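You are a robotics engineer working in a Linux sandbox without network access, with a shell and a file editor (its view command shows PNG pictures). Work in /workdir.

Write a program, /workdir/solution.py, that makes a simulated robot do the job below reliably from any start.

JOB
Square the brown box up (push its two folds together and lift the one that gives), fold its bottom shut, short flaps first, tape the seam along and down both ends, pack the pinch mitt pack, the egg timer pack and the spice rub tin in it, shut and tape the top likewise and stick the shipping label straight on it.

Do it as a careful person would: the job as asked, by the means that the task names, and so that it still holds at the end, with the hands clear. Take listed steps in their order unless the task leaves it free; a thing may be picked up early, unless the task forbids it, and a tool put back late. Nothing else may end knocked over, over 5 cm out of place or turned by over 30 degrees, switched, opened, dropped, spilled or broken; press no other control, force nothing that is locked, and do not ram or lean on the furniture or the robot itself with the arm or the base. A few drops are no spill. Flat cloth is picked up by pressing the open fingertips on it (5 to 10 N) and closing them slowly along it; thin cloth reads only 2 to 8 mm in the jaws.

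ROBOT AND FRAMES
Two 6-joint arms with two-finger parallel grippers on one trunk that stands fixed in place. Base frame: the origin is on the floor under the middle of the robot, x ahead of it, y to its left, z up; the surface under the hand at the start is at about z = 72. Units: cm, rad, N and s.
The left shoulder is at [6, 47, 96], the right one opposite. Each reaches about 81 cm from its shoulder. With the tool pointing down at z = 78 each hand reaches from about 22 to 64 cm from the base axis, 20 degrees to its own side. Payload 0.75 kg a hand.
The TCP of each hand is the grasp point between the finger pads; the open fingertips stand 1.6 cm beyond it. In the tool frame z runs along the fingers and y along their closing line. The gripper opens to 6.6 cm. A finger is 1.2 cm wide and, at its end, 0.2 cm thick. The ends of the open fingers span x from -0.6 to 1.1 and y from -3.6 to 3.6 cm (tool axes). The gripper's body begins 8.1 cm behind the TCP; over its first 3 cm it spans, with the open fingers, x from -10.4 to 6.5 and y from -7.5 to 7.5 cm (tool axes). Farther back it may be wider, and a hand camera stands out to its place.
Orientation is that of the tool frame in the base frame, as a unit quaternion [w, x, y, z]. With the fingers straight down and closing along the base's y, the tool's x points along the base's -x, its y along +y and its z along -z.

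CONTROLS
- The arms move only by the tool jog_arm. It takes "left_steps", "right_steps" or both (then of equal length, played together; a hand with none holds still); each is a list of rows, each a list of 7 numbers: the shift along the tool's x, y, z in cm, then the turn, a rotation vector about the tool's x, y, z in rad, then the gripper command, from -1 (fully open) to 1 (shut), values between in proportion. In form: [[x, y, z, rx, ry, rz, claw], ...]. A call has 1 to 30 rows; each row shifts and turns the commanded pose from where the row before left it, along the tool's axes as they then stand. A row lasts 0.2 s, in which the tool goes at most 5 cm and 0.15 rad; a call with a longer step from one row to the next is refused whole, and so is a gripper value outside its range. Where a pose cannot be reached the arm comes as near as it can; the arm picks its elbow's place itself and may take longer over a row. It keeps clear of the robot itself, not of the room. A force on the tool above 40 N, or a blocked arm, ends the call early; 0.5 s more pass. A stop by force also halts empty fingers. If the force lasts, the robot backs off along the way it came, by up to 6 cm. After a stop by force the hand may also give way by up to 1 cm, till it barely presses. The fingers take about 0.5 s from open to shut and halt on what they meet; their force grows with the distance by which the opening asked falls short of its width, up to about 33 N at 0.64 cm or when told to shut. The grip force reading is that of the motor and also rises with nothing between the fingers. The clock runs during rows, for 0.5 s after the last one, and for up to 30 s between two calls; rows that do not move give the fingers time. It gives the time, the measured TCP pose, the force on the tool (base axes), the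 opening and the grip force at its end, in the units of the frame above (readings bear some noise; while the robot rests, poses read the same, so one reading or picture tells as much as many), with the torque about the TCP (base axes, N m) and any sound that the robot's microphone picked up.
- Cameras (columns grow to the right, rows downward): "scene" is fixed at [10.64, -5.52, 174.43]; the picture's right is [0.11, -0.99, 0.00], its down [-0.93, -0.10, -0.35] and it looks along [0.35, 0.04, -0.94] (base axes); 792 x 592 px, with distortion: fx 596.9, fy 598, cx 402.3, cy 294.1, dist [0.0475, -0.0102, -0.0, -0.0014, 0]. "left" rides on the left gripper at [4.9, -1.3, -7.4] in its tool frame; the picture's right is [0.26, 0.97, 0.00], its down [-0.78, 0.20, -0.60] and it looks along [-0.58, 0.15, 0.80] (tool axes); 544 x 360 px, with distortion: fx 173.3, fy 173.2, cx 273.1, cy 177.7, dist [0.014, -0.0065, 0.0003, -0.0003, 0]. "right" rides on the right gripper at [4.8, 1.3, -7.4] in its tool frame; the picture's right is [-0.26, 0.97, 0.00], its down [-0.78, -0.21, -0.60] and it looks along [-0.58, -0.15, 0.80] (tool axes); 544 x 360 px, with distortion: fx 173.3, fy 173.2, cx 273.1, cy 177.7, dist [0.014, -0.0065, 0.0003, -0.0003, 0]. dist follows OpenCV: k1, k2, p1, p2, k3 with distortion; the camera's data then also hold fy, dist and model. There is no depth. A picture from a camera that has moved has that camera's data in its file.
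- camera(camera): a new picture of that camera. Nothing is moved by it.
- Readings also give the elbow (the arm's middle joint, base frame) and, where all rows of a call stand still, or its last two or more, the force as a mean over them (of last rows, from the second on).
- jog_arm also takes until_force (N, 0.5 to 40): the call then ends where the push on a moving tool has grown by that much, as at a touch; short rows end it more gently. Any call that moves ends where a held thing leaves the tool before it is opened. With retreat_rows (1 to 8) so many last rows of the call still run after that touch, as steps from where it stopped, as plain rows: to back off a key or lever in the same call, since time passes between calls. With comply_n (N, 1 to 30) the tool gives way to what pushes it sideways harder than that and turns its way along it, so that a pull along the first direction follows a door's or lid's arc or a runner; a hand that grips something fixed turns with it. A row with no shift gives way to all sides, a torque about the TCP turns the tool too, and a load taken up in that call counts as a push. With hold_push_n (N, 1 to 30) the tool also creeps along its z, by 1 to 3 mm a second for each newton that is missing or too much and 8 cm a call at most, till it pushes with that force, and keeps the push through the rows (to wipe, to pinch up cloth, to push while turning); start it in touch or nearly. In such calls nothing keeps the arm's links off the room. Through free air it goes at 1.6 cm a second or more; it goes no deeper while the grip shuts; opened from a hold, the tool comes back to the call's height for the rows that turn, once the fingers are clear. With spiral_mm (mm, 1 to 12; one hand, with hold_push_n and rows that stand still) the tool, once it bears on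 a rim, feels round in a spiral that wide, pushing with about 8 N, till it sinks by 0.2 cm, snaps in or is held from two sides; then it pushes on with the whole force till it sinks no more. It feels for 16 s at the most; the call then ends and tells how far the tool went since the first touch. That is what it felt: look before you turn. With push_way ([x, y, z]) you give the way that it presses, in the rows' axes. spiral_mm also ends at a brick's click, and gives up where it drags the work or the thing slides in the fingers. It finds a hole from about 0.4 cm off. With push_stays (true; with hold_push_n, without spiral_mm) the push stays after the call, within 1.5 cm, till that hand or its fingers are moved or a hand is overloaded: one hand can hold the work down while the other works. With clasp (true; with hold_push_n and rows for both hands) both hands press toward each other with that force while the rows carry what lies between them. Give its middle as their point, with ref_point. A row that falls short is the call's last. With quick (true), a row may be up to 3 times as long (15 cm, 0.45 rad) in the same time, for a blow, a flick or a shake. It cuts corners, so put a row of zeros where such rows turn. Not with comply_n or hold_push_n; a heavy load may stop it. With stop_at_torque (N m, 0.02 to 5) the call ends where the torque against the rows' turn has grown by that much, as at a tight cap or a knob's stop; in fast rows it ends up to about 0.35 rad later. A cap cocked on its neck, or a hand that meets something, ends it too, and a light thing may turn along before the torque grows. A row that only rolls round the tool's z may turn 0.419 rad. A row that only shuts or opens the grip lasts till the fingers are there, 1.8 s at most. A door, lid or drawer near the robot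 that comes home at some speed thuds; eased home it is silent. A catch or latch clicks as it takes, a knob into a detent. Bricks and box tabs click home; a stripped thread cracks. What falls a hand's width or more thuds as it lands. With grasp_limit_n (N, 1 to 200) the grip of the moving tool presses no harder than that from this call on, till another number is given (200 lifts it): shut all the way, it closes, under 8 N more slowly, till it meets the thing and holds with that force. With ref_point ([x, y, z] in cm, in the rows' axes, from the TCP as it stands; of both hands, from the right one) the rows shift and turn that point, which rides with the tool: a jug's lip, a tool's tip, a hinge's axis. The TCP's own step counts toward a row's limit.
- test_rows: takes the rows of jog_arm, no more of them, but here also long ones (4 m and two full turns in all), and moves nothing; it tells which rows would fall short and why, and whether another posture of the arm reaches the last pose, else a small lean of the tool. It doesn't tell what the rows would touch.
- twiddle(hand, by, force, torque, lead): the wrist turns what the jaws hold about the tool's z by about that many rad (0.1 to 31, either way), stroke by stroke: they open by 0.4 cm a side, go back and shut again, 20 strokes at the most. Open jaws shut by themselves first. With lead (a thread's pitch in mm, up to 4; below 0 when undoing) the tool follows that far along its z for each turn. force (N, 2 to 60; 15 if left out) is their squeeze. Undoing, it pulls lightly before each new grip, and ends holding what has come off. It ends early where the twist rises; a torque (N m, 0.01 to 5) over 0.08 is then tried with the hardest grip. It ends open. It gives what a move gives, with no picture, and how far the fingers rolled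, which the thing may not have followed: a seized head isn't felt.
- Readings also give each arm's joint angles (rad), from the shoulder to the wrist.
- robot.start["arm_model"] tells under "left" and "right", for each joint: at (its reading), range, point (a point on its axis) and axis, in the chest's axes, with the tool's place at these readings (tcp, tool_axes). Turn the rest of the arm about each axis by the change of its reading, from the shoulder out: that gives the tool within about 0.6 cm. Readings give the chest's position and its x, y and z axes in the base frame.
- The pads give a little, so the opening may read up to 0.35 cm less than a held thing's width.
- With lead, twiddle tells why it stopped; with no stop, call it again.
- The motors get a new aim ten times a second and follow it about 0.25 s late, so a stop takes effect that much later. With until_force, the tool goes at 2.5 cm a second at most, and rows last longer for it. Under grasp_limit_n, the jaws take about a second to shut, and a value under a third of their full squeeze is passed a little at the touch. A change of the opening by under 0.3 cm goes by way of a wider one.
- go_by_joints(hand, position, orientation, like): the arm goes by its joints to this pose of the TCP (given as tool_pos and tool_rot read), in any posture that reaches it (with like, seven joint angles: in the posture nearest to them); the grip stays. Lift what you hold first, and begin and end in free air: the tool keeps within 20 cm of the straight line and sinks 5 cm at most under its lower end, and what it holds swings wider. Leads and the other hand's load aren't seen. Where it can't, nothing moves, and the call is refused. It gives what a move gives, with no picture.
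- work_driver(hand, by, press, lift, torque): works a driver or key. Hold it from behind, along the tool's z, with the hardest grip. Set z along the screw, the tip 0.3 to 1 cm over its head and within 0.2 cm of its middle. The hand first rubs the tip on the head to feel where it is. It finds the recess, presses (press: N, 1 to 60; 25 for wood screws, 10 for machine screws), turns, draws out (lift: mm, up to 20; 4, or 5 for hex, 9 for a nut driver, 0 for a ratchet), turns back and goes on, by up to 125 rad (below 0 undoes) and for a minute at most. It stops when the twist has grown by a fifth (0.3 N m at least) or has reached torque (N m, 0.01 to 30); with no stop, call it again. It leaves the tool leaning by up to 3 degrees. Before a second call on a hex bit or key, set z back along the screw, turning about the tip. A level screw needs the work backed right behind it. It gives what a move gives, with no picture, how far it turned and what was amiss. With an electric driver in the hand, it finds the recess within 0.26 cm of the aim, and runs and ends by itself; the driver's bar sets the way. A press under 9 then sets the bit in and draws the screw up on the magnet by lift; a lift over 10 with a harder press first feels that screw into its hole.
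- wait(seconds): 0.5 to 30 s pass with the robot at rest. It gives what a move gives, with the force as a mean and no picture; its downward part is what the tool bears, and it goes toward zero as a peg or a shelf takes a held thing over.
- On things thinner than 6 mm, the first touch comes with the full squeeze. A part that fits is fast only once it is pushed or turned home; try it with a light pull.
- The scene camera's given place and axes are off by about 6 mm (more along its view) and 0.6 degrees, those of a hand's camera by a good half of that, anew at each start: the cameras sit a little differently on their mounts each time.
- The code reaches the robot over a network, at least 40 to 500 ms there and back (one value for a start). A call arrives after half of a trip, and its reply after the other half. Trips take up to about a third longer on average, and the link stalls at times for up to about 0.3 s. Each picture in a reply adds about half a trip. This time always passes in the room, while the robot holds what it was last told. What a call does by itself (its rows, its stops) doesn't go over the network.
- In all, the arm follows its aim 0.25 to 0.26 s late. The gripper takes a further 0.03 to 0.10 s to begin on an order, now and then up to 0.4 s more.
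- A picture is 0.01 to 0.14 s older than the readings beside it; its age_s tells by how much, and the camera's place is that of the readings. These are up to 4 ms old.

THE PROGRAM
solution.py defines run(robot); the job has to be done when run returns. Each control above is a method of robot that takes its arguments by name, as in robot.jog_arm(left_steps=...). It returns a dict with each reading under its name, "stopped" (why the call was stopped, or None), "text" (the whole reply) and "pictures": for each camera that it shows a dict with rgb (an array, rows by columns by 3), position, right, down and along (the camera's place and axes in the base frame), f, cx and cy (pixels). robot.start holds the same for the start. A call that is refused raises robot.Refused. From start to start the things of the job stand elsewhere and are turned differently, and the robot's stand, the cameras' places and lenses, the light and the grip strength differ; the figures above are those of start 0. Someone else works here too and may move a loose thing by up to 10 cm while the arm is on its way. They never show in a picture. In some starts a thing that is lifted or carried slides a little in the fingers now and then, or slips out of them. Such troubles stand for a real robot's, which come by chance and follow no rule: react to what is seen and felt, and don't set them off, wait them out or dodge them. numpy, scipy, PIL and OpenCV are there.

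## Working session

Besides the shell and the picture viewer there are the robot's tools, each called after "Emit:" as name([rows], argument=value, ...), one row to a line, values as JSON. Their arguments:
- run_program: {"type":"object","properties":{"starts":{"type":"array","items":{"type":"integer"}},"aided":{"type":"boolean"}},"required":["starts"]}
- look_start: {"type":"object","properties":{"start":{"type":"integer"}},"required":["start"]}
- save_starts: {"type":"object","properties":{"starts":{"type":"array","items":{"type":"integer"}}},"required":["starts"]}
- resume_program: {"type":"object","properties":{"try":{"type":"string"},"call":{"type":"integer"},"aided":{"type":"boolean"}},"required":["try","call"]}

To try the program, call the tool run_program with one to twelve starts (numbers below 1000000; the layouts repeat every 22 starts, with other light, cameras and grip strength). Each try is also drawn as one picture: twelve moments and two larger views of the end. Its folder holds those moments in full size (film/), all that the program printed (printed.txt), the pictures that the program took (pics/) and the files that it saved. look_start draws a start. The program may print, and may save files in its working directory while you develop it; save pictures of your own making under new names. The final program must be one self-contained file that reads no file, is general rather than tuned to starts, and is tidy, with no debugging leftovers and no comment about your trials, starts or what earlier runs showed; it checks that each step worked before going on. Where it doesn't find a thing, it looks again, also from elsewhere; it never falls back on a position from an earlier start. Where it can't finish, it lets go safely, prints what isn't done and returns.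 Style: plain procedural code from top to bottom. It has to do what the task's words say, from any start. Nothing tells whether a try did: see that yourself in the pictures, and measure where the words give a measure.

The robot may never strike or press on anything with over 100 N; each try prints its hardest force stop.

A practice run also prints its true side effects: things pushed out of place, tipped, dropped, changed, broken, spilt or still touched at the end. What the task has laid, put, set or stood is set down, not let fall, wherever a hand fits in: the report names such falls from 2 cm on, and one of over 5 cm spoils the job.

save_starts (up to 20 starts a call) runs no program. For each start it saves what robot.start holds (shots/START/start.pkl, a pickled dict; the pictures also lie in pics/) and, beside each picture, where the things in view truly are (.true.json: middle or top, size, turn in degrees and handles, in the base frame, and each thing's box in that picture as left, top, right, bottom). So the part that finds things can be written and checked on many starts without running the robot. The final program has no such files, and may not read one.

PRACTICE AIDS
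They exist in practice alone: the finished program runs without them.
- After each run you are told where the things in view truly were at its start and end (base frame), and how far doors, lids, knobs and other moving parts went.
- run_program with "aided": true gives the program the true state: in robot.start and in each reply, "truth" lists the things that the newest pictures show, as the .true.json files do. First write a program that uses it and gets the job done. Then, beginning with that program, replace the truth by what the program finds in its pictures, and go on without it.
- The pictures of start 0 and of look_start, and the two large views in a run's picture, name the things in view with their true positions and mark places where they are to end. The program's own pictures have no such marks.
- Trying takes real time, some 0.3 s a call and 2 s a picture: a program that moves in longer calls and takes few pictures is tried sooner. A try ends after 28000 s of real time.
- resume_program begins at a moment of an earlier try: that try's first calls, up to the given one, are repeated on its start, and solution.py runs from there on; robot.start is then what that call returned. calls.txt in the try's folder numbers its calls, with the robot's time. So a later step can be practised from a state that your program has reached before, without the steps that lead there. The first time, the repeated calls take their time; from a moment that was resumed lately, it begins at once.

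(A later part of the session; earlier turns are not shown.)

Emit:
run_program(starts=[31,36,40,42,110,111,112,114], aided=true)

```text
start 31: the program ran to its end; ended at 1125 s after 482 calls; force stops 1, the hardest at 40 N; side effects: none; picture: runs/084_start31/film.png
truly, at the start (base frame, cm): brown box middle [39.0, -17.0, 72.2], turned -82.0 degrees; pinch mitt pack middle [43.5, 6.0, 74.4], turned -8.0 degrees; brown box inside top [34.6, -17.6, 80.3], turned -82.0 degrees; egg timer pack middle [44.1, 15.0, 74.2], turned -4.0 degrees; spice rub tin middle [44.8, 24.2, 74.4], turned -4.0 degrees; shipping label middle [63.0, 12.7, 79.5], turned -72.0 degrees; prize tray middle [44.1, 15.0, 72.4], turned -4.0 degrees; brown box left bottom flap middle [29.8, -14.3, 72.8], turned to 0.0 degrees (shut 90.0, open 0.0); brown box front bottom flap middle [30.0, -18.3, 72.2], turned to 0.0 degrees (shut 90.0, open 0.0); brown box left wall middle [38.5, -13.0, 72.8], turned to 2.0 degrees (shut 90.0, open 0.0); brown box left top flap middle [47.1, -11.7, 72.8], turned to 0.0 degrees (shut 90.0, open 0.0); brown box back bottom flap middle [32.3, -34.1, 73.1], turned to 0.0 degrees (shut 90.0, open 0.0); label feeder middle [65.5, 13.5, 75.7], turned -72.0 degrees; brown box front top flap middle [48.1, -15.7, 72.2], turned to 0.0 degrees (shut 90.0, open 0.0); brown box back wall middle [41.3, -32.8, 73.1], turned to 178.0 degrees (shut 90.0, open 0.0); brown box right bottom flap middle [33.3, -38.0, 72.5], turned to -0.0 degrees (shut 90.0, open 0.0)
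truly, at the end (base frame, cm): brown box middle [38.1, -35.1, 77.2], turned -180.0 degrees; pinch mitt pack middle [32.7, -2.3, 74.0], turned -60.0 degrees; brown box inside top [38.1, -26.9, 72.8], turned -180.0 degrees; egg timer pack middle [37.9, -23.3, 74.2], turned -89.0 degrees; spice rub tin middle [38.0, -31.0, 74.4], turned -121.0 degrees; shipping label middle [63.0, 12.7, 79.5], turned -72.0 degrees; brown box front top flap middle [38.1, -35.2, 86.4], turned to -1.5 degrees (shut 90.0, open 0.0); brown box right top flap middle [25.6, -26.9, 86.0], turned to 0.1 degrees (shut 90.0, open 0.0); brown box back top flap middle [37.4, -18.6, 86.4], turned to -1.4 degrees (shut 90.0, open 0.0); brown box left top flap middle [49.9, -26.9, 86.0], turned to 0.0 degrees (shut 90.0, open 0.0); brown box right wall middle [25.6, -26.9, 77.2], turned to 87.6 degrees (shut 90.0, open 0.0); brown box back wall middle [37.4, -18.7, 77.2], turned to 92.4 degrees (shut 90.0, open 0.0); brown box right bottom flap middle [29.6, -26.8, 72.6], turned to 89.8 degrees (shut 90.0, open 0.0); brown box front bottom flap middle [38.1, -31.0, 72.2], turned to 90.1 degrees (shut 90.0, open 0.0); brown box left wall middle [49.9, -26.9, 77.2], turned to 87.6 degrees (shut 90.0, open 0.0); brown box back bottom flap middle [37.4, -22.8, 72.2], turned to 90.0 degrees (shut 90.0, open 0.0)
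truly, parts that move: brown box left bottom flap turns from 90 (shut) to 0 (open) degrees: 0 at the start, 0 to 148.8 on the way, 89.8 at the end; brown box front bottom flap turns from 90 (shut) to 0 (open) degrees: 0 at the start, -2 to 90.3 on the way, 90.1 at the end; brown box left wall turns from 90 (shut) to 0 (open) degrees: 2 at the start, 2 to 135 on the way, 87.6 at the end; brown box left top flap turns from 90 (shut) to 0 (open) degrees: 0 at the start, 0 to 0 on the way, 0 at the end; brown box back bottom flap turns from 90 (shut) to 0 (open) degrees: 0 at the start, -6.5 to 90.3 on the way, 90 at the end; brown box front top flap turns from 90 (shut) to 0 (open) degrees: 0 at the start, -2 to 3.7 on the way, -1.5 at the end; brown box back wall turns from 90 (shut) to 0 (open) degrees: 178 at the start, 45 to 178 on the way, 92.4 at the end; brown box right bottom flap turns from 90 (shut) to 0 (open) degrees: -0 at the start, -0 to 150.3 on the way, 89.8 at the end
Trouble: the right hand cannot follow its way
Trouble: the right hand cannot follow its way
Trouble: the right hand cannot follow its way
Not done: pack the pinch mitt pack; fold the short top flaps; fold the long top flaps; tape the top; peel the label off; stick the label on

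start 36: the program ran to its end; ended at 1565 s after 722 calls; force stops 0; side effects: none; picture: runs/084_start36/film.png
truly, at the start (base frame, cm): brown box middle [36.0, -18.6, 72.2], turned -66.0 degrees; pinch mitt pack middle [44.8, 18.9, 74.4], turned 129.0 degrees; brown box inside top [31.9, -20.4, 80.3], turned -66.0 degrees; egg timer pack middle [38.2, 12.7, 74.2], turned 133.0 degrees; spice rub tin middle [31.5, 6.5, 74.4], turned 133.0 degrees; shipping label middle [64.8, 7.6, 79.5], turned -111.0 degrees; prize tray middle [38.2, 12.7, 72.4], turned 133.0 degrees; brown box left wall middle [34.3, -14.9, 72.8], turned to 2.0 degrees (shut 90.0, open 0.0); brown box left bottom flap middle [26.4, -18.5, 72.8], turned to 0.0 degrees (shut 90.0, open 0.0); brown box front bottom flap middle [27.6, -22.3, 72.2], turned to 0.0 degrees (shut 90.0, open 0.0); brown box back wall middle [42.5, -33.2, 73.1], turned to 178.0 degrees (shut 90.0, open 0.0); brown box back bottom flap middle [34.2, -36.9, 73.1], turned to 0.0 degrees (shut 90.0, open 0.0); brown box left top flap middle [42.3, -11.4, 72.8], turned to 0.0 degrees (shut 90.0, open 0.0); brown box front top flap middle [44.3, -14.9, 72.2], turned to 0.0 degrees (shut 90.0, open 0.0); brown box back top flap middle [50.8, -29.5, 73.1], turned to 0.0 degrees (shut 90.0, open 0.0); brown box right wall middle [44.1, -36.9, 72.5], turned to 2.0 degrees (shut 90.0, open 0.0)
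truly, at the end (base frame, cm): brown box middle [42.2, -22.8, 77.2], turned -179.0 degrees; shipping label middle [41.8, -10.3, 82.6], turned -88.0 degrees; brown box front top flap middle [42.1, -18.7, 82.3], turned to 90.2 degrees (shut 90.0, open 0.0); brown box right top flap middle [33.7, -14.7, 81.9], turned to 90.0 degrees (shut 90.0, open 0.0); brown box right wall middle [29.6, -14.9, 77.2], turned to 88.0 degrees (shut 90.0, open 0.0); brown box back top flap middle [41.4, -10.5, 82.3], turned to 90.3 degrees (shut 90.0, open 0.0); brown box front bottom flap middle [42.1, -18.7, 72.2], turned to 90.0 degrees (shut 90.0, open 0.0); prize tray middle [38.2, 12.7, 72.4], turned 133.0 degrees; brown box back wall middle [41.4, -6.5, 77.2], turned to 92.0 degrees (shut 90.0, open 0.0); red tape gun middle [36.8, -61.8, 74.9], turned 12.0 degrees; brown box left wall middle [54.0, -14.4, 77.2], turned to 88.0 degrees (shut 90.0, open 0.0)
truly, parts that move: brown box left wall turns from 90 (shut) to 0 (open) degrees: 2 at the start, 2 to 135 on the way, 88 at the end; brown box left bottom flap turns from 90 (shut) to 0 (open) degrees: 0 at the start, 0 to 144.3 on the way, 89.7 at the end; brown box front bottom flap turns from 90 (shut) to 0 (open) degrees: 0 at the start, -2 to 90.4 on the way, 90 at the end; brown box back wall turns from 90 (shut) to 0 (open) degrees: 178 at the start, 45 to 178 on the way, 92 at the end; brown box back bottom flap turns from 90 (shut) to 0 (open) degrees: 0 at the start, -8.3 to 90.4 on the way, 90 at the end; brown box left top flap turns from 90 (shut) to 0 (open) degrees: 0 at the start, 0 to 154.3 on the way, 93.8 at the end; brown box front top flap turns from 90 (shut) to 0 (open) degrees: 0 at the start, -2.3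 to 90.4 on the way, 90.2 at the end; brown box back top flap turns from 90 (shut) to 0 (open) degrees: 0 at the start, -1.7 to 90.4 on the way, 90.3 at the end
Trouble: the tape has not stuck all the way
The box is packed, taped and labelled.

start 40: the program ran to its end; ended at 1601 s after 683 calls; force stops 0; side effects: none; picture: runs/084_start40/film.png
truly, at the start (base frame, cm): pinch mitt pack middle [47.0, 29.0, 74.4], turned 170.0 degrees; brown box inside top [39.6, -8.5, 80.3], turned -90.0 degrees; egg timer pack middle [46.0, 20.1, 74.2], turned 174.0 degrees; spice rub tin middle [45.0, 10.9, 74.4], turned 174.0 degrees; shipping label middle [62.2, 25.9, 79.5], turned -85.0 degrees; brown box left bottom flap middle [35.3, -4.5, 72.8], turned to 0.0 degrees (shut 90.0, open 0.0); brown box front bottom flap middle [34.9, -8.5, 72.2], turned to 0.0 degrees (shut 90.0, open 0.0); brown box left wall middle [44.1, -4.6, 72.8], turned to 2.0 degrees (shut 90.0, open 0.0); brown box back bottom flap middle [34.8, -24.5, 73.1], turned to 0.0 degrees (shut 90.0, open 0.0); brown box back wall middle [43.9, -24.6, 73.1], turned to 178.0 degrees (shut 90.0, open 0.0); brown box left top flap middle [52.8, -4.6, 72.8], turned to 0.0 degrees (shut 90.0, open 0.0); brown box front top flap middle [53.2, -8.6, 72.2], turned to 0.0 degrees (shut 90.0, open 0.0); brown box right bottom flap middle [35.1, -28.5, 72.5], turned to -0.0 degrees (shut 90.0, open 0.0); prize tray middle [46.0, 20.1, 72.4], turned 174.0 degrees; brown box right wall middle [43.9, -28.6, 72.5], turned to 2.0 degrees (shut 90.0, open 0.0); brown box back top flap middle [53.0, -24.6, 73.1], turned to 0.0 degrees (shut 90.0, open 0.0)
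truly, at the end (base frame, cm): brown box middle [41.7, -22.4, 77.2], turned -178.0 degrees; shipping label middle [40.5, -9.8, 82.5], turned -87.0 degrees; brown box front top flap middle [41.5, -18.3, 82.3], turned to 90.1 degrees (shut 90.0, open 0.0); brown box right top flap middle [32.9, -14.3, 81.9], turned to 90.1 degrees (shut 90.0, open 0.0); brown box right wall middle [28.9, -14.6, 77.2], turned to 87.6 degrees (shut 90.0, open 0.0); red tape gun middle [41.5, -44.6, 74.9], turned 3.0 degrees; brown box back top flap middle [40.6, -10.1, 82.3], turned to 90.3 degrees (shut 90.0, open 0.0); brown box left top flap middle [49.2, -14.1, 81.7], turned to 93.7 degrees (shut 90.0, open 0.0); prize tray middle [46.3, 20.8, 72.4], turned 174.0 degrees; brown box back wall middle [40.4, -6.0, 77.2], turned to 92.4 degrees (shut 90.0, open 0.0); brown box left wall middle [53.2, -13.7, 77.2], turned to 87.6 degrees (shut 90.0, open 0.0)
truly, parts that move: brown box left bottom flap turns from 90 (shut) to 0 (open) degrees: 0 at the start, 0 to 144.4 on the way, 89.7 at the end; brown box front bottom flap turns from 90 (shut) to 0 (open) degrees: 0 at the start, -0.4 to 90.4 on the way, 90 at the end; brown box left wall turns from 90 (shut) to 0 (open) degrees: 2 at the start, 2 to 135 on the way, 87.6 at the end; brown box back bottom flap turns from 90 (shut) to 0 (open) degrees: 0 at the start, -4.2 to 90.4 on the way, 90 at the end; brown box back wall turns from 90 (shut) to 0 (open) degrees: 178 at the start, 45 to 178 on the way, 92.4 at the end; brown box left top flap turns from 90 (shut) to 0 (open) degrees: 0 at the start, 0 to 154 on the way, 93.7 at the end; brown box front top flap turns from 90 (shut) to 0 (open) degrees: 0 at the start, -4.3 to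 90.4 on the way, 90.1 at the end; brown box right bottom flap turns from 90 (shut) to 0 (open) degrees: -0 at the start, -0 to 154.1 on the way, 90.2 at the end
Trouble: the left hand cannot follow its way
Trouble: the egg timer pack has been moved
The box is packed, taped and labelled.

start 42: the program ran to its end; ended at 1220 s after 504 calls; force stops 0; side effects: none; picture: runs/084_start42/film.png
truly, at the start (base frame, cm): brown box middle [28.3, -30.8, 72.2], turned -68.0 degrees; pinch mitt pack middle [36.7, 0.6, 74.4], turned 11.0 degrees; brown box inside top [24.1, -32.5, 80.3], turned -68.0 degrees; egg timer pack middle [34.5, 9.3, 74.2], turned 14.0 degrees; spice rub tin middle [32.2, 18.2, 74.4], turned 14.0 degrees; shipping label middle [53.8, 2.1, 79.5], turned -79.0 degrees; brown box left top flap middle [34.9, -23.9, 72.8], turned to 0.0 degrees (shut 90.0, open 0.0); brown box front top flap middle [36.8, -27.5, 72.2], turned to 0.0 degrees (shut 90.0, open 0.0); brown box left wall middle [26.8, -27.1, 72.8], turned to 2.0 degrees (shut 90.0, open 0.0); prize tray middle [34.5, 9.3, 72.4], turned 14.0 degrees; brown box back top flap middle [42.7, -42.3, 73.1], turned to 0.0 degrees (shut 90.0, open 0.0); brown box left bottom flap middle [18.7, -30.3, 72.8], turned to 0.0 degrees (shut 90.0, open 0.0); brown box back wall middle [34.2, -45.7, 73.1], turned to 178.0 degrees (shut 90.0, open 0.0); brown box front bottom flap middle [19.8, -34.2, 72.2], turned to 0.0 degrees (shut 90.0, open 0.0); brown box back bottom flap middle [25.7, -49.1, 73.1], turned to 0.0 degrees (shut 90.0, open 0.0); label feeder middle [56.3, 2.6, 75.7], turned -79.0 degrees
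truly, at the end (base frame, cm): brown box middle [41.5, -24.1, 85.1], turned 8.0 degrees; pinch mitt pack middle [36.9, 1.2, 74.4], turned 9.0 degrees; brown box inside top [40.3, -16.0, 89.6], turned 8.0 degrees; egg timer pack middle [34.5, 9.3, 74.2], turned 14.0 degrees; spice rub tin middle [32.2, 18.2, 74.4], turned 14.0 degrees; shipping label middle [53.8, 2.1, 79.5], turned -79.0 degrees; brown box left bottom flap middle [32.6, -17.2, 89.8], turned to 90.1 degrees (shut 90.0, open 0.0); brown box front bottom flap middle [40.9, -20.0, 90.2], turned to 90.3 degrees (shut 90.0, open 0.0); brown box left wall middle [28.6, -17.6, 85.1], turned to 87.6 degrees (shut 90.0, open 0.0); brown box back bottom flap middle [40.4, -11.8, 90.2], turned to 90.3 degrees (shut 90.0, open 0.0); brown box right bottom flap middle [48.6, -14.6, 89.8], turned to 90.3 degrees (shut 90.0, open 0.0); brown box front top flap middle [41.5, -23.9, 76.0], turned to 1.7 degrees (shut 90.0, open 0.0); brown box left top flap middle [28.6, -17.6, 76.4], turned to 0.1 degrees (shut 90.0, open 0.0); brown box back wall middle [39.8, -7.8, 85.1], turned to 92.4 degrees (shut 90.0, open 0.0); brown box right wall middle [52.7, -14.2, 85.1], turned to 87.6 degrees (shut 90.0, open 0.0); brown box back top flap middle [39.8, -7.9, 76.0], turned to 1.1 degrees (shut 90.0, open 0.0)
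truly, parts that move: brown box left top flap turns from 90 (shut) to 0 (open) degrees: 0 at the start, 0 to 0.3 on the way, 0.1 at the end; brown box front top flap turns from 90 (shut) to 0 (open) degrees: 0 at the start, -1 to 5.2 on the way, 1.7 at the end; brown box left wall turns from 90 (shut) to 0 (open) degrees: 2 at the start, 2 to 134.6 on the way, 87.6 at the end; brown box back top flap turns from 90 (shut) to 0 (open) degrees: 0 at the start, 0 to 2 on the way, 1.1 at the end; brown box left bottom flap turns from 90 (shut) to 0 (open) degrees: 0 at the start, 0 to 146.5 on the way, 90.1 at the end; brown box back wall turns from 90 (shut) to 0 (open) degrees: 178 at the start, 45.4 to 178 on the way, 92.4 at the end; brown box front bottom flap turns from 90 (shut) to 0 (open) degrees: 0 at the start, -2 to 90.3 on the way, 90.3 at the end; brown box back bottom flap turns from 90 (shut) to 0 (open) degrees: 0 at the start, -7.2 to 90.3 on the way, 90.3 at the end
Trouble: the box has been moved
Trouble: the tape has not stuck all the way
Trouble: the tape has not stuck all the way
Not done: tape the bottom; turn the box on its end; stand the box upright; make room for packing; pack the spice rub tin; pack the egg timer pack; pack the pinch mitt pack; fold the short top flaps; fold the long top flaps; tape the top; peel the label off; stick the label on

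start 110: the program ran to its end; ended at 1454 s after 649 calls; force stops 0; side effects: none; picture: runs/084_start110/film.png
truly, at the start (base frame, cm): brown box middle [42.2, -10.6, 72.2], turned -104.0 degrees; pinch mitt pack middle [43.0, 27.9, 74.4], turned 145.0 degrees; brown box inside top [37.9, -9.4, 80.3], turned -104.0 degrees; egg timer pack middle [38.3, 20.2, 74.2], turned 148.0 degrees; spice rub tin middle [33.5, 12.4, 74.4], turned 148.0 degrees; shipping label middle [68.7, 14.6, 79.5], turned -86.0 degrees; brown box front bottom flap middle [33.3, -8.3, 72.2], turned to -0.0 degrees (shut 90.0, open 0.0); brown box left bottom flap middle [34.7, -4.5, 72.8], turned to 0.0 degrees (shut 90.0, open 0.0); brown box back bottom flap middle [29.3, -23.7, 73.1], turned to 0.0 degrees (shut 90.0, open 0.0); brown box left wall middle [43.2, -6.7, 72.8], turned to 2.0 degrees (shut 90.0, open 0.0); prize tray middle [38.3, 20.2, 72.4], turned 148.0 degrees; brown box back wall middle [38.2, -26.0, 73.1], turned to 178.0 degrees (shut 90.0, open 0.0); brown box front top flap middle [51.0, -12.8, 72.2], turned to 0.0 degrees (shut 90.0, open 0.0); brown box left top flap middle [51.7, -8.9, 72.8], turned to 0.0 degrees (shut 90.0, open 0.0); brown box back top flap middle [47.0, -28.3, 73.1], turned to 0.0 degrees (shut 90.0, open 0.0); red tape gun middle [41.9, -45.5, 74.9], turned -17.0 degrees
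truly, at the end (base frame, cm): brown box middle [41.7, -22.9, 77.2], turned -178.0 degrees; shipping label middle [41.1, -10.7, 82.6], turned -84.0 degrees; brown box front top flap middle [41.5, -18.8, 82.3], turned to 90.1 degrees (shut 90.0, open 0.0); brown box right top flap middle [32.9, -14.9, 81.8], turned to 91.1 degrees (shut 90.0, open 0.0); brown box right wall middle [28.8, -15.3, 77.2], turned to 87.6 degrees (shut 90.0, open 0.0); brown box back top flap middle [40.5, -10.7, 82.3], turned to 90.3 degrees (shut 90.0, open 0.0); red tape gun middle [42.1, -45.4, 74.9], turned -16.0 degrees; prize tray middle [38.1, 20.4, 72.4], turned 148.0 degrees; brown box back wall middle [40.3, -6.6, 77.2], turned to 92.4 degrees (shut 90.0, open 0.0); brown box left wall middle [53.2, -14.2, 77.2], turned to 87.6 degrees (shut 90.0, open 0.0); brown box back bottom flap middle [40.5, -10.7, 72.2], turned to 90.0 degrees (shut 90.0, open 0.0)
truly, parts that move: brown box front bottom flap turns from 90 (shut) to 0 (open) degrees: -0 at the start, -2 to 90.4 on the way, 90 at the end; brown box left bottom flap turns from 90 (shut) to 0 (open) degrees: 0 at the start, 0 to 153.3 on the way, 89.8 at the end; brown box back bottom flap turns from 90 (shut) to 0 (open) degrees: 0 at the start, -7.1 to 90.3 on the way, 90 at the end; brown box left wall turns from 90 (shut) to 0 (open) degrees: 2 at the start, 2 to 135 on the way, 87.6 at the end; brown box back wall turns from 90 (shut) to 0 (open) degrees: 178 at the start, 45 to 178 on the way, 92.4 at the end; brown box front top flap turns from 90 (shut) to 0 (open) degrees: 0 at the start, -2.2 to 90.3 on the way, 90.1 at the end; brown box left top flap turns from 90 (shut) to 0 (open) degrees: 0 at the start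, 0 to 148 on the way, 90.2 at the end; brown box back top flap turns from 90 (shut) to 0 (open) degrees: 0 at the start, -0.4 to 90.3 on the way, 90.3 at the end
The box is packed, taped and labelled.

start 111: the program ran to its end; ended at 930 s after 369 calls; force stops 1, the hardest at 40 N; side effects: none; picture: runs/084_start111/film.png
truly, at the start (base frame, cm): brown box middle [39.4, -10.2, 72.2], turned -76.0 degrees; pinch mitt pack middle [34.1, 19.3, 74.4], turned -40.0 degrees; brown box inside top [35.0, -11.2, 80.3], turned -76.0 degrees; egg timer pack middle [39.4, 26.6, 74.2], turned -36.0 degrees; spice rub tin middle [44.9, 34.0, 74.4], turned -36.0 degrees; shipping label middle [63.0, 20.2, 79.5], turned -68.0 degrees; brown box left wall middle [38.4, -6.3, 72.8], turned to 2.0 degrees (shut 90.0, open 0.0); brown box left bottom flap middle [29.9, -8.3, 72.8], turned to 0.0 degrees (shut 90.0, open 0.0); brown box front bottom flap middle [30.5, -12.3, 72.2], turned to 0.0 degrees (shut 90.0, open 0.0); brown box left top flap middle [46.9, -4.2, 72.8], turned to 0.0 degrees (shut 90.0, open 0.0); prize tray middle [39.4, 26.6, 72.4], turned -36.0 degrees; brown box front top flap middle [48.2, -8.0, 72.2], turned to 0.0 degrees (shut 90.0, open 0.0); brown box back wall middle [43.1, -25.7, 73.1], turned to 178.0 degrees (shut 90.0, open 0.0); brown box back bottom flap middle [34.3, -27.9, 73.1], turned to 0.0 degrees (shut 90.0, open 0.0); brown box back top flap middle [52.0, -23.6, 73.1], turned to 0.0 degrees (shut 90.0, open 0.0); label feeder middle [65.4, 21.1, 75.7], turned -68.0 degrees
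truly, at the end (base frame, cm): brown box middle [38.5, -25.9, 77.2], turned 180.0 degrees; pinch mitt pack middle [34.1, 19.3, 74.4], turned -40.0 degrees; egg timer pack middle [39.4, 26.5, 74.2], turned -36.0 degrees; spice rub tin middle [36.4, -2.4, 74.0], turned 24.0 degrees; shipping label middle [63.0, 20.2, 79.5], turned -68.0 degrees; brown box front top flap middle [38.5, -25.9, 86.4], turned to 0.0 degrees (shut 90.0, open 0.0); brown box right top flap middle [26.1, -17.7, 86.0], turned to 0.1 degrees (shut 90.0, open 0.0); brown box back top flap middle [38.0, -9.5, 86.4], turned to 0.1 degrees (shut 90.0, open 0.0); brown box left top flap middle [50.5, -17.7, 86.0], turned to 0.0 degrees (shut 90.0, open 0.0); brown box right wall middle [26.1, -17.7, 77.2], turned to 88.0 degrees (shut 90.0, open 0.0); prize tray middle [39.4, 26.5, 72.4], turned -36.0 degrees; brown box front bottom flap middle [38.5, -21.8, 72.2], turned to 90.2 degrees (shut 90.0, open 0.0); brown box right bottom flap middle [30.2, -17.5, 72.6], turned to 89.9 degrees (shut 90.0, open 0.0); red tape gun middle [45.6, -51.0, 74.9], turned 24.0 degrees; brown box back wall middle [38.0, -9.5, 77.2], turned to 92.0 degrees (shut 90.0, open 0.0); brown box left wall middle [50.5, -17.7, 77.2], turned to 88.0 degrees (shut 90.0, open 0.0)
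truly, parts that move: brown box left wall turns from 90 (shut) to 0 (open) degrees: 2 at the start, 2 to 135 on the way, 88 at the end; brown box left bottom flap turns from 90 (shut) to 0 (open) degrees: 0 at the start, 0 to 151.5 on the way, 89.9 at the end; brown box front bottom flap turns from 90 (shut) to 0 (open) degrees: 0 at the start, -1.8 to 90.4 on the way, 90.2 at the end; brown box left top flap turns from 90 (shut) to 0 (open) degrees: 0 at the start, 0 to 0 on the way, 0 at the end; brown box front top flap turns from 90 (shut) to 0 (open) degrees: 0 at the start, 0 to 4.5 on the way, 0 at the end; brown box back wall turns from 90 (shut) to 0 (open) degrees: 178 at the start, 45 to 178 on the way, 92 at the end; brown box back bottom flap turns from 90 (shut) to 0 (open) degrees: 0 at the start, -8.6 to 90.4 on the way, 90.1 at the end; brown box back top flap turns from 90 (shut) to 0 (open) degrees: 0 at the start, -0.2 to 2.6 on the way, 0.1 at the end
Trouble: the spice rub tin has been moved
Trouble: the left hand was stopped on its way
Trouble: a move was stopped: fell short
Trouble: a move was stopped: stopped in row 11 (right hand): the force on the tool passed its limit at 40 N (the readings are from after the stop); the commanded pose is now the measured one
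Trouble: the left hand was stopped on its way
Not done: pack the spice rub tin; pack the egg timer pack; pack the pinch mitt pack; fold the short top flaps; fold the long top flaps; tape the top; peel the label off; stick the label on

start 112: the program ran to its end; ended at 1658 s after 653 calls; force stops 0; side effects: none; picture: runs/084_start112/film.png
truly, at the start (base frame, cm): brown box middle [42.2, -13.0, 72.2], turned -94.0 degrees; pinch mitt pack middle [35.6, 18.2, 74.4], turned -26.0 degrees; brown box inside top [37.7, -12.7, 80.3], turned -94.0 degrees; egg timer pack middle [39.0, 26.5, 74.2], turned -22.0 degrees; spice rub tin middle [42.5, 35.0, 74.4], turned -22.0 degrees; shipping label middle [63.4, 14.7, 79.5], turned -59.0 degrees; brown box left bottom flap middle [33.7, -8.4, 72.8], turned to 0.0 degrees (shut 90.0, open 0.0); brown box front bottom flap middle [33.0, -12.4, 72.2], turned to 0.0 degrees (shut 90.0, open 0.0); brown box left wall middle [42.4, -9.0, 72.8], turned to 2.0 degrees (shut 90.0, open 0.0); brown box back bottom flap middle [32.0, -28.3, 73.1], turned to 0.0 degrees (shut 90.0, open 0.0); brown box back wall middle [41.1, -28.9, 73.1], turned to 178.0 degrees (shut 90.0, open 0.0); prize tray middle [39.0, 26.5, 72.4], turned -22.0 degrees; brown box left top flap middle [51.2, -9.6, 72.8], turned to 0.0 degrees (shut 90.0, open 0.0); brown box front top flap middle [51.3, -13.6, 72.2], turned to 0.0 degrees (shut 90.0, open 0.0); brown box back top flap middle [50.2, -29.5, 73.1], turned to 0.0 degrees (shut 90.0, open 0.0); label feeder middle [65.6, 16.0, 75.7], turned -59.0 degrees
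truly, at the end (base frame, cm): brown box middle [42.3, -22.3, 77.2], turned -178.0 degrees; shipping label middle [41.2, -10.0, 82.5], turned -87.0 degrees; brown box front top flap middle [42.1, -18.3, 82.3], turned to 90.1 degrees (shut 90.0, open 0.0); brown box right top flap middle [33.5, -14.3, 81.7], turned to 92.7 degrees (shut 90.0, open 0.0); brown box right wall middle [29.5, -14.6, 77.2], turned to 87.6 degrees (shut 90.0, open 0.0); prize tray middle [39.0, 26.5, 72.4], turned -22.0 degrees; brown box back top flap middle [41.1, -10.1, 82.3], turned to 90.4 degrees (shut 90.0, open 0.0); red tape gun middle [40.1, -55.7, 74.9], turned 8.0 degrees; brown box back wall middle [41.0, -6.0, 77.2], turned to 92.4 degrees (shut 90.0, open 0.0); brown box left wall middle [53.8, -13.7, 77.2], turned to 87.6 degrees (shut 90.0, open 0.0); brown box back bottom flap middle [41.1, -10.1, 72.2], turned to 90.0 degrees (shut 90.0, open 0.0)
truly, parts that move: brown box left bottom flap turns from 90 (shut) to 0 (open) degrees: 0 at the start, 0 to 150.4 on the way, 89.7 at the end; brown box front bottom flap turns from 90 (shut) to 0 (open) degrees: 0 at the start, -2.4 to 90.3 on the way, 90 at the end; brown box left wall turns from 90 (shut) to 0 (open) degrees: 2 at the start, 2 to 135 on the way, 87.6 at the end; brown box back bottom flap turns from 90 (shut) to 0 (open) degrees: 0 at the start, -9.6 to 90.4 on the way, 90 at the end; brown box back wall turns from 90 (shut) to 0 (open) degrees: 178 at the start, 45 to 178 on the way, 92.4 at the end; brown box left top flap turns from 90 (shut) to 0 (open) degrees: 0 at the start, 0 to 151.5 on the way, 91.9 at the end; brown box front top flap turns from 90 (shut) to 0 (open) degrees: 0 at the start,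 -3.9 to 90.3 on the way, 90.1 at the end; brown box back top flap turns from 90 (shut) to 0 (open) degrees: 0 at the start, -1.2 to 90.4 on the way, 90.4 at the end
The box is packed, taped and labelled.

start 114: the program ran to its end; ended at 944 s after 425 calls; force stops 0; side effects: none; picture: runs/084_start114/film.png
truly, at the start (base frame, cm): brown box middle [37.0, -8.9, 72.2], turned -95.0 degrees; pinch mitt pack middle [42.4, 15.3, 74.4], turned 18.0 degrees; brown box inside top [32.6, -8.5, 80.3], turned -95.0 degrees; egg timer pack middle [39.2, 23.6, 74.2], turned 21.0 degrees; spice rub tin middle [35.8, 32.2, 74.4], turned 21.0 degrees; shipping label middle [65.5, 20.1, 79.5], turned -74.0 degrees; prize tray middle [39.2, 23.6, 72.4], turned 21.0 degrees; brown box left bottom flap middle [28.7, -4.1, 72.8], turned to 0.0 degrees (shut 90.0, open 0.0); brown box front bottom flap middle [27.9, -8.1, 72.2], turned to 0.0 degrees (shut 90.0, open 0.0); brown box left wall middle [37.4, -4.9, 72.8], turned to 2.0 degrees (shut 90.0, open 0.0); brown box back bottom flap middle [26.4, -24.0, 73.1], turned to 0.0 degrees (shut 90.0, open 0.0); brown box left top flap middle [46.1, -5.7, 72.8], turned to 0.0 degrees (shut 90.0, open 0.0); brown box front top flap middle [46.1, -9.8, 72.2], turned to 0.0 degrees (shut 90.0, open 0.0); brown box back wall middle [35.5, -24.8, 73.1], turned to 178.0 degrees (shut 90.0, open 0.0); brown box right bottom flap middle [26.5, -28.0, 72.5], turned to -0.0 degrees (shut 90.0, open 0.0); brown box right wall middle [35.2, -28.9, 72.5], turned to 2.0 degrees (shut 90.0, open 0.0)
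truly, at the end (base frame, cm): brown box middle [38.2, -35.0, 77.2], turned -179.0 degrees; pinch mitt pack middle [42.4, 15.3, 74.4], turned 18.0 degrees; brown box inside top [38.1, -26.9, 72.8], turned -179.0 degrees; egg timer pack middle [39.2, 23.6, 74.2], turned 21.0 degrees; spice rub tin middle [41.2, -7.5, 74.0], turned 78.0 degrees; shipping label middle [65.5, 20.1, 79.5], turned -74.0 degrees; brown box front top flap middle [38.2, -35.0, 86.4], turned to -0.0 degrees (shut 90.0, open 0.0); brown box right top flap middle [25.7, -27.1, 86.0], turned to 0.6 degrees (shut 90.0, open 0.0); brown box back top flap middle [37.4, -18.7, 86.4], turned to -0.1 degrees (shut 90.0, open 0.0); brown box left top flap middle [50.0, -26.7, 86.0], turned to 0.0 degrees (shut 90.0, open 0.0); brown box right wall middle [25.6, -27.0, 77.2], turned to 87.6 degrees (shut 90.0, open 0.0); brown box back wall middle [37.4, -18.7, 77.2], turned to 92.4 degrees (shut 90.0, open 0.0); brown box right bottom flap middle [29.7, -26.8, 72.6], turned to 89.9 degrees (shut 90.0, open 0.0); brown box front bottom flap middle [38.2, -31.0, 72.2], turned to 90.2 degrees (shut 90.0, open 0.0); brown box left wall middle [50.0, -26.7, 77.2], turned to 87.6 degrees (shut 90.0, open 0.0); brown box back bottom flap middle [37.4, -22.8, 72.2], turned to 90.1 degrees (shut 90.0, open 0.0)
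truly, parts that move: brown box left bottom flap turns from 90 (shut) to 0 (open) degrees: 0 at the start, 0 to 148.9 on the way, 89.9 at the end; brown box front bottom flap turns from 90 (shut) to 0 (open) degrees: 0 at the start, -2 to 90.4 on the way, 90.2 at the end; brown box left wall turns from 90 (shut) to 0 (open) degrees: 2 at the start, 2 to 135 on the way, 87.6 at the end; brown box back bottom flap turns from 90 (shut) to 0 (open) degrees: 0 at the start, -8.9 to 90.3 on the way, 90.1 at the end; brown box left top flap turns from 90 (shut) to 0 (open) degrees: 0 at the start, 0 to 0 on the way, 0 at the end; brown box front top flap turns from 90 (shut) to 0 (open) degrees: 0 at the start, 0 to 5.3 on the way, -0 at the end; brown box back wall turns from 90 (shut) to 0 (open) degrees: 178 at the start, 45 to 178 on the way, 92.4 at the end; brown box right bottom flap turns from 90 (shut) to 0 (open) degrees: -0 at the start, -0 to 150.3 on the way, 89.9 at the end
Trouble: the spice rub tin has been moved
Trouble: the spice rub tin has been moved
Trouble: it found no way there; nothing moved
Not done: pack the spice rub tin; pack the egg timer pack; pack the pinch mitt pack; fold the short top flaps; fold the long top flaps; tape the top; peel the label off; stick the label on
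```

```bash
cd /workdir; dev/R 084 260
```

```text
084_start110: END call 649 t1454 cpu 41 | The box is packed, taped and labelled. | rips 2 8 2 2 6 3  | [ 0.8 0.14 -0.02 0.15 3.19] 
084_start111: END call 369 t929 cpu 29 | Not done: pack the spice rub tin; pack the egg timer pack; p | rips 3 7 2  | [0.99 0.45] 
     step 10 TROUBLE 343 Trouble the spice rub tin has been moved [<lambda>, pack, put_in, take_thing, check_unmoved]
     step 10 TROUBLE 353 Trouble the left hand was stopped on its way [<lambda>, pack, make_room_to_pack, find_box, watch, travel]
     step 10 TROUBLE 355 Trouble a move was stopped: fell short [draw_back, move]
     step 10 TROUBLE 357 Trouble a move was stopped: stopped in row 11 right hand: the force on the tool passed its limit at 40 N the readings are from after the stop; the commanded pose is now the measured one [draw_back, move]
     step 10 TROUBLE 363 Trouble the left hand was stopped on its way [<lambda>, pack, make_room_to_pack, find_box, watch, travel]
084_start112: END call 653 t1658 cpu 42 | The box is packed, taped and labelled. | rips 3 8 2 3 6 3  | [ 0.99 0.19 -0.42 0.64 0.14] 
084_start114: END call 424 t944 cpu 33 | Not done: pack the spice rub tin; pack the egg timer pack; p | rips 3 7 2  | [0.96 0.46] 
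     step 10 TROUBLE 368 Trouble the spice rub tin has been moved [<lambda>, pack, put_in, take_thing, check_unmoved]
     step 10 TROUBLE 409 Trouble the spice rub tin has been moved [<lambda>, pack, put_in, take_thing, check_unmoved]
     step 10 TROUBLE 418 Refused it found no way there; nothing moved [<lambda>, pack, make_room_to_pack, find_box, watch, travel, run_joints, f, call, _answer]
084_start31: END call 482 t1125 cpu 39 | Not done: pack the pinch mitt pack; fold the short top flaps | rips 2 7 2  | [1. 0.42] 
     step 12 TROUBLE 440 Trouble the right hand cannot follow its way [<lambda>, pack, put_in, take_thing, move]
     step 12 TROUBLE 459 Trouble the right hand cannot follow its way [<lambda>, pack, put_in, take_thing, move]
     step 12 TROUBLE 476 Trouble the right hand cannot follow its way [<lambda>, pack, put_in, take_thing, move]
084_start36: END call 722 t1565 cpu 49 | The box is packed, taped and labelled. | rips 1 8 2 3 6 2 3 8 3  | [ 1. 0.2 0.04 0.25 -0.17] 
     step 6 TROUBLE 278 Trouble the tape has not stuck all the way [tape_seam]
084_start40: END call 683 t1601 cpu 46 | The box is packed, taped and labelled. | rips 3 7 2 3 6 3  | [ 0.72 0.05 -1.7 0.76 0.38] 
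     step 10 TROUBLE 333 Trouble the left hand cannot follow its way [<lambda>, pack, put_in, take_thing, move]
     step 11 TROUBLE 393 Trouble the egg timer pack has been moved [<lambda>, pack, put_in, take_thing, check_unmoved]
084_start42: END call 504 t1220 cpu 38 | Not done: tape the bottom; turn the box on its end; stand th | rips 1 8 2 1 7 2  | [1.02 0.21] 
     step 6 TROUBLE 320 Trouble the box has been moved [tape_seam, draw_tape, check_box_unmoved, check_unmoved]
     step 6 TROUBLE 412 Trouble the tape has not stuck all the way [tape_seam]
     step 6 TROUBLE 498 Trouble the tape has not stuck all the way [tape_seam]
```

```bash
cd /workdir && dev/L 084 111 10 10 230; echo; dev/L 084 114 10 10 200; echo;  dev/L 084 31 12 12 170 | head -12; grep -h "TROUBLE" runs/084_start{31,40}/log.txt | cut -c1-200 | head -5; dev/L 084 40 10 11 170 | head -30
```

```text
=== 10 pack the spice rub tin go 0 call 321 t811 cpu 27
 relay spice rub tin (np.float64(0.6224144674484875), array([36 , -3 , 4.19, 72 ]), -15)
 saw [324] spice rub tin [44.33 33.97 -0.71] ERR [-0.57 -0.03 35.29] [0.83 1 ] 
 saw [324] spice rub tin [44.31 34 -0.22] ERR [-0.59 -0 35.78] [0.86 1 ] 
 unmoved spice rub tin 0.99 0.97 [0 0 -0.42]
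at thing [328] l tip [44.15 34.15 74.01] lag [-0.15 0.16 -0.19] [0 0 0] F [2 -0 5] gap 5.37
set [334] l tip [35.82 -2.79 73.85] lag [-0.18 0.2 -0.19] [0 0 0] F [-9 13 4] gap 5.37
 saw [339] spice rub tin [36.01 -2.79 240.44] ERR [-0.39 -0.39 36.44] [0.74 0.52] 
 saw [339] spice rub tin [37.94 -7.65 239.49] ERR [1.54 -5.25 35.49] [0.04 0.27] 
 unmoved spice rub tin 0.43 0.66 [0 -1.2 -0.42]
TROUBLE 343 Trouble the spice rub tin has been moved [('<lambda>', 2351), ('pack', 2238), ('put_in', 2224), ('take_thing', 2141), ('check_unmoved', 1032)]
=== 10 pack the spice rub tin go 1 call 349 t878 cpu 28
 saw [351] spice rub tin [36.12 -2.5 240.38] ERR [-0.28 -0.1 36.38] [0.45 0.48] 
 saw [351] spice rub tin [38.06 0.76 239.98] ERR [1.66 3.16 35.98] [0.12 0.37] 
 call 352 ['left hand out of reach, approached as far as the arm can: row 19 (row 19: the arm would meet the other arm; short by 0.4 cm and 0.017 rad)']
 call 353 ['left hand out of reach, approached as far as the arm can: row 1 (row 1: the arm would meet the other arm; short by 1.5 cm and 0.052 rad)']
TROUBLE 353 Trouble the left hand was stopped on its way [('<lambda>', 2351), ('pack', 2237), ('make_room_to_pack', 2207), ('find_box', 1117), ('watch', 666), ('travel', 555)]
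 call 355 ['left hand out of reach, approached as far as the arm can: row 1 (row 1: the arm would meet the other arm; short by 2.2 cm and 0.017 rad)']
TROUBLE 355 Trouble a move was stopped: fell short [('draw_back', 2383), ('move', 326)]
 call 357 ['stopped in row 11 (right hand): the force on the tool passed its limit at 40 N (the readings are from after the stop); the commanded pose is now the measured one']
TROUBLE 357 Trouble a move was stopped: stopped in row 11 (right hand): the force on the tool passed its limit at 40 N (the readings are from after the stop); the commanded pose is now the measured one [('draw_back', 2383), ('move
=== 10 pack the spice rub tin go 2 call 359 t903 cpu 28
 saw [361] spice rub tin [36.23 -2.3 241.2 ] ERR [-0.17 0.1 37.2 ] [0.5 0.57] 
 saw [361] spice rub tin [37.63 -0.08 240.46] ERR [1.23 2.32 36.46] [0.2 0.36] 
 call 362 ['left hand out of reach, approached as far as the arm can: row 19 (row 19: the arm would meet the other arm; short by 2.2 cm and 0.122 rad)']
 call 363 ['left hand out of reach, approached as far as the arm can: row 1 (row 1: the arm would meet the other arm; short by 2.7 cm and 0.07 rad)']
TROUBLE 363 Trouble the left hand was stopped on its way [('<lambda>', 2351), ('pack', 2237), ('make_room_to_pack', 2207), ('find_box', 1117), ('watch', 666), ('travel', 555)]
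END call 369 t929 cpu 29

=== 10 pack the spice rub tin go 0 call 343 t778 cpu 28
 relay spice rub tin (np.float64(0.6148766838965976), array([36 , -3 , 1.05, 72 ]), 15)
 saw [347] spice rub tin [35.88 32.41 1.37] ERR [0.08 0.21 -19.63] [0.89 0.74] 
 unmoved spice rub tin 0.71 0.86 [-1.2 0 0.31]
at thing [352] l tip [35.87 32.47 74.24] lag [-0.02 0.07 0.01] [-0 -0 0] F [-2 1 6] gap 5.38
set [357] l tip [36.01 -2.69 73.86] lag [0.02 0.3 -0.19] [0 0 0] F [-9 12 4] gap 5.38
 saw [364] spice rub tin [36.12 -2.9 59.56] ERR [0.32 -0.1 -20.44] [0.58 0.55] 
 saw [364] spice rub tin [36.79 -3.54 61.64] ERR [0.99 -0.74 -18.36] [0.14 0 ] 
 unmoved spice rub tin 0.14 0.85 [4.8 -4.8 -0.1]
TROUBLE 368 Trouble the spice rub tin has been moved [('<lambda>', 2351), ('pack', 2238), ('put_in', 2224), ('take_thing', 2141), ('check_unmoved', 1032)]
=== 10 pack the spice rub tin go 1 call 374 t841 cpu 30
 saw [376] spice rub tin [41.62 -7.57 59.74] ERR [0.42 -0.07 -18.26] [0.32 0.36] 
 saw [376] spice rub tin [45.16 -4.83 59.69] ERR [3.96 2.67 -18.31] [0.23 0.01] 
 saw [377] spice rub tin [36 -3 60] ERR [-5.2 4.5 -18 ] [0 0] 
 saw [377] spice rub tin [36 -3 60] ERR [-5.2 4.5 -18 ] [0 0] 
 saw [379] spice rub tin [41.45 -7.33 61.01] ERR [0.25 0.17 -16.99] [0.95 0.89] 
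 saw [384] box [37.93 -19.94 0.48] [-2 4 0 0 -0] ERR [0.18 -0.04 -0.47] [0.8] lw:88
 place 1.04 [38 -27] 0.0
 choose right (np.float64(1.0), 1)
 unmoved box 0.74 0.71 [0 0 0.1]
slid [392] r tip [37.78 -35.1 87.51] lag [0.03 0.1 0.01] [0 -0 0] F [12 4 -2] gap 0.24
 saw [401] box [37.9 -26.76 0.59] [-2 4 0 1 -0] ERR [0.1 0.09 -0.12] [0.76 0.78] lw:88
 saw [407] spice rub tin [41.68 -7.62 61.47] ERR [0.48 -0.12 -16.53] [0.6 0.45] 
 saw [407] spice rub tin [42.79 -8.19 60.55] ERR [1.59 -0.69 -17.45] [0.12 -0.17] 
 unmoved spice rub tin 0.02 0.27 [-2.4 -2.4 -0.21]
TROUBLE 409 Trouble the spice rub tin has been moved [('<lambda>', 2351), ('pack', 2238), ('put_in', 2224), ('take_thing', 2141), ('check_unmoved', 1032)]
=== 10 pack the spice rub tin go 2 call 415 t920 cpu 33
 saw [417] spice rub tin [41.69 -7.46 61.21] ERR [0.49 0.04 -16.79] [0.89 0.85] 
TROUBLE 418 Refused it found no way there; nothing moved [('<lambda>', 2351), ('pack', 2237), ('make_room_to_pack', 2207), ('find_box', 1117), ('watch', 666), ('travel', 554), ('run_joints', 356), ('f
END call 424 t944 cpu 33

=== 12 pack the pinch mitt pack go 0 call 419 t970 cpu 37
 relay pinch mitt pack (np.float64(0.74844002552549), array([33 , -3 , 2.09, 72 ]), 0)
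 saw [422] pinch mitt pack [44.19 5.6 -9.69] ERR [0.29 -0.7 -0.69] [0.97 0.96] 
 unmoved pinch mitt pack 0.98 0.98 [0 0 0]
at thing [428] l tip [44.21 5.52 74.51] lag [0.02 -0.08 0.24] [-0 -0 -0] F [-2 3 5] gap 5.06
set [433] l tip [33.03 -2.98 74.12] lag [0.02 0.02 0.07] [0 -0 -0] F [2 -3 3] gap 5.06
 saw [440] pinch mitt pack [33.05 -3.06 119.93] ERR [0.35 -0.76 -0.07] [0.99 1 ] 
TROUBLE 440 Trouble the right hand cannot follow its way [('<lambda>', 2353), ('pack', 2238), ('put_in', 2224), ('take_thing', 2139), ('move', 323)]
=== 12 pack the pinch mitt pack go 1 call 446 t1027 cpu 38
 saw [448] pinch mitt pack [33.17 -2.96 120.44] ERR [0.47 -0.66 0.44] [0.98 1 ] 
 call 449 ['stopped in row 23 (left hand): the force on the tool passed its limit at 40 N (the readings are from after the stop) (hand on the other arm); the commanded po
 saw [454] box [37.8 -27.61 -0.43] [-2 2 -1 0 -2] ERR [0.05 -0.71 -0.43] [0.56] lw:88
TROUBLE 440 Trouble the right hand cannot follow its way [('<lambda>', 2353), ('pack', 2238), ('put_in', 2224), ('take_thing', 2139), ('move', 323)]
TROUBLE 459 Trouble the right hand cannot follow its way [('<lambda>', 2353), ('pack', 2238), ('put_in', 2224), ('take_thing', 2139), ('move', 323)]
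TROUBLE 476 Trouble the right hand cannot follow its way [('<lambda>', 2353), ('pack', 2238), ('put_in', 2224), ('take_thing', 2139), ('move', 323)]
TROUBLE 333 Trouble the left hand cannot follow its way [('<lambda>', 2351), ('pack', 2238), ('put_in', 2221), ('take_thing', 2139), ('move', 323)]
TROUBLE 393 Trouble the egg timer pack has been moved [('<lambda>', 2352), ('pack', 2238), ('put_in', 2221), ('take_thing', 2141), ('check_unmoved', 1032)]
=== 10 pack the spice rub tin go 0 call 328 t773 cpu 27
 relay spice rub tin (np.float64(0.6494813735958893), array([36., -3., 0., 72]), -15)
 relay spice rub tin (np.float64(0.4166185453458309), array([36 , -3 , 2.62, 72 ]), 42)
 saw [333] spice rub tin [45.68 11.34 0.33] ERR [-0.02 -0.36 6.33] [1 1] 
TROUBLE 333 Trouble the left hand cannot follow its way [('<lambda>', 2351), ('pack', 2238), ('put_in', 2221), ('take_thing', 2139), ('move', 323)]
=== 10 pack the spice rub tin go 1 call 339 t806 cpu 28
 saw [341] spice rub tin [45.66 11.49 -0.71] ERR [-0.04 -0.21 5.29] [0.93 0.53] 
 saw [346] box [37.88 -21.95 0.54] [-2 3 0 -0 0] ERR [-0.22 -0.3 -0.17] [0.83] lw:88
 place 1.19 [38 -22] 0.0
 relay spice rub tin (np.float64(0.6571975176341048), array([36., -3., 0., 72]), -15)
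 relay spice rub tin (np.float64(0.15438117113918093), array([36 , -3 , 2.62, 72 ]), 42)
 saw [351] spice rub tin [45.68 11.36 -0.92] ERR [-0.02 -0.34 5.08] [1 1] 
 unmoved spice rub tin 1.0 1.0 [0 0 -0.42]
at thing [356] l tip [45.59 11.33 74.46] lag [-0.09 -0.03 0.15] [0 0 -0] F [-3 3 5] gap 5.38
set [362] l tip [36.05 -3.11 74.01] lag [0.05 -0.11 -0.04] [-0 0 -0] F [-0 0 5] gap 5.38
 saw [369] spice rub tin [35.86 -3.23 -0.73] ERR [-0.14 -0.43 35.27] [0.78 0.75] 
 saw [369] spice rub tin [37.3 -4.64 1.31] ERR [1.3 -1.84 37.31] [0.09 0.57] 
 unmoved spice rub tin 0.51 0.63 [0 -1.2 -0.21]
at thing [374] r tip [35.88 -3.05 74 ] lag [0.01 0.19 0.11] [0 -0 -0] F [-0 1 5] gap 5.39
 unmoved box 0.79 0.79 [0 0 0]
set [381] r tip [37.94 -26.06 74.68] lag [0.03 -0.3 0.02] [-0 -0 -1] F [-6 -6 4] gap 5.39
# packed [385] t899 lw:88 | ([38.5, -29.9, 77.2], -179.0, 90)
 saw [385] spice rub tin [37.91 -25.75 90.54] ERR [-0.39 -0.05 5.54] [] 
=== 11 pack the egg timer pack go 0 call 386 t899 cpu 31
 relay egg timer pack (np.float64(0.49769285648262956), array([36 , -3 , 5.76, 72 ]), 0)
 saw [389] egg timer pack [46.46 20.3 -6.2 ] ERR [0.16 -0.5 -0.2 ] [1 1] 
 unmoved egg timer pack -0.2 0.49 [-2.4 -4.8 -0.21]
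TROUBLE 393 Trouble the egg timer pack has been moved [('<lambda>', 2352), ('pack', 2238), ('put_in', 2221), ('take_thing', 2141), ('check_unmoved', 1032)]
=== 11 pack the egg timer pack go 1 call 399 t933 cpu 31
 saw [401] egg timer pack [43.29 14.08 -6.95] ERR [-0.01 -0.82 -0.95] [0.78 0.59] 
```

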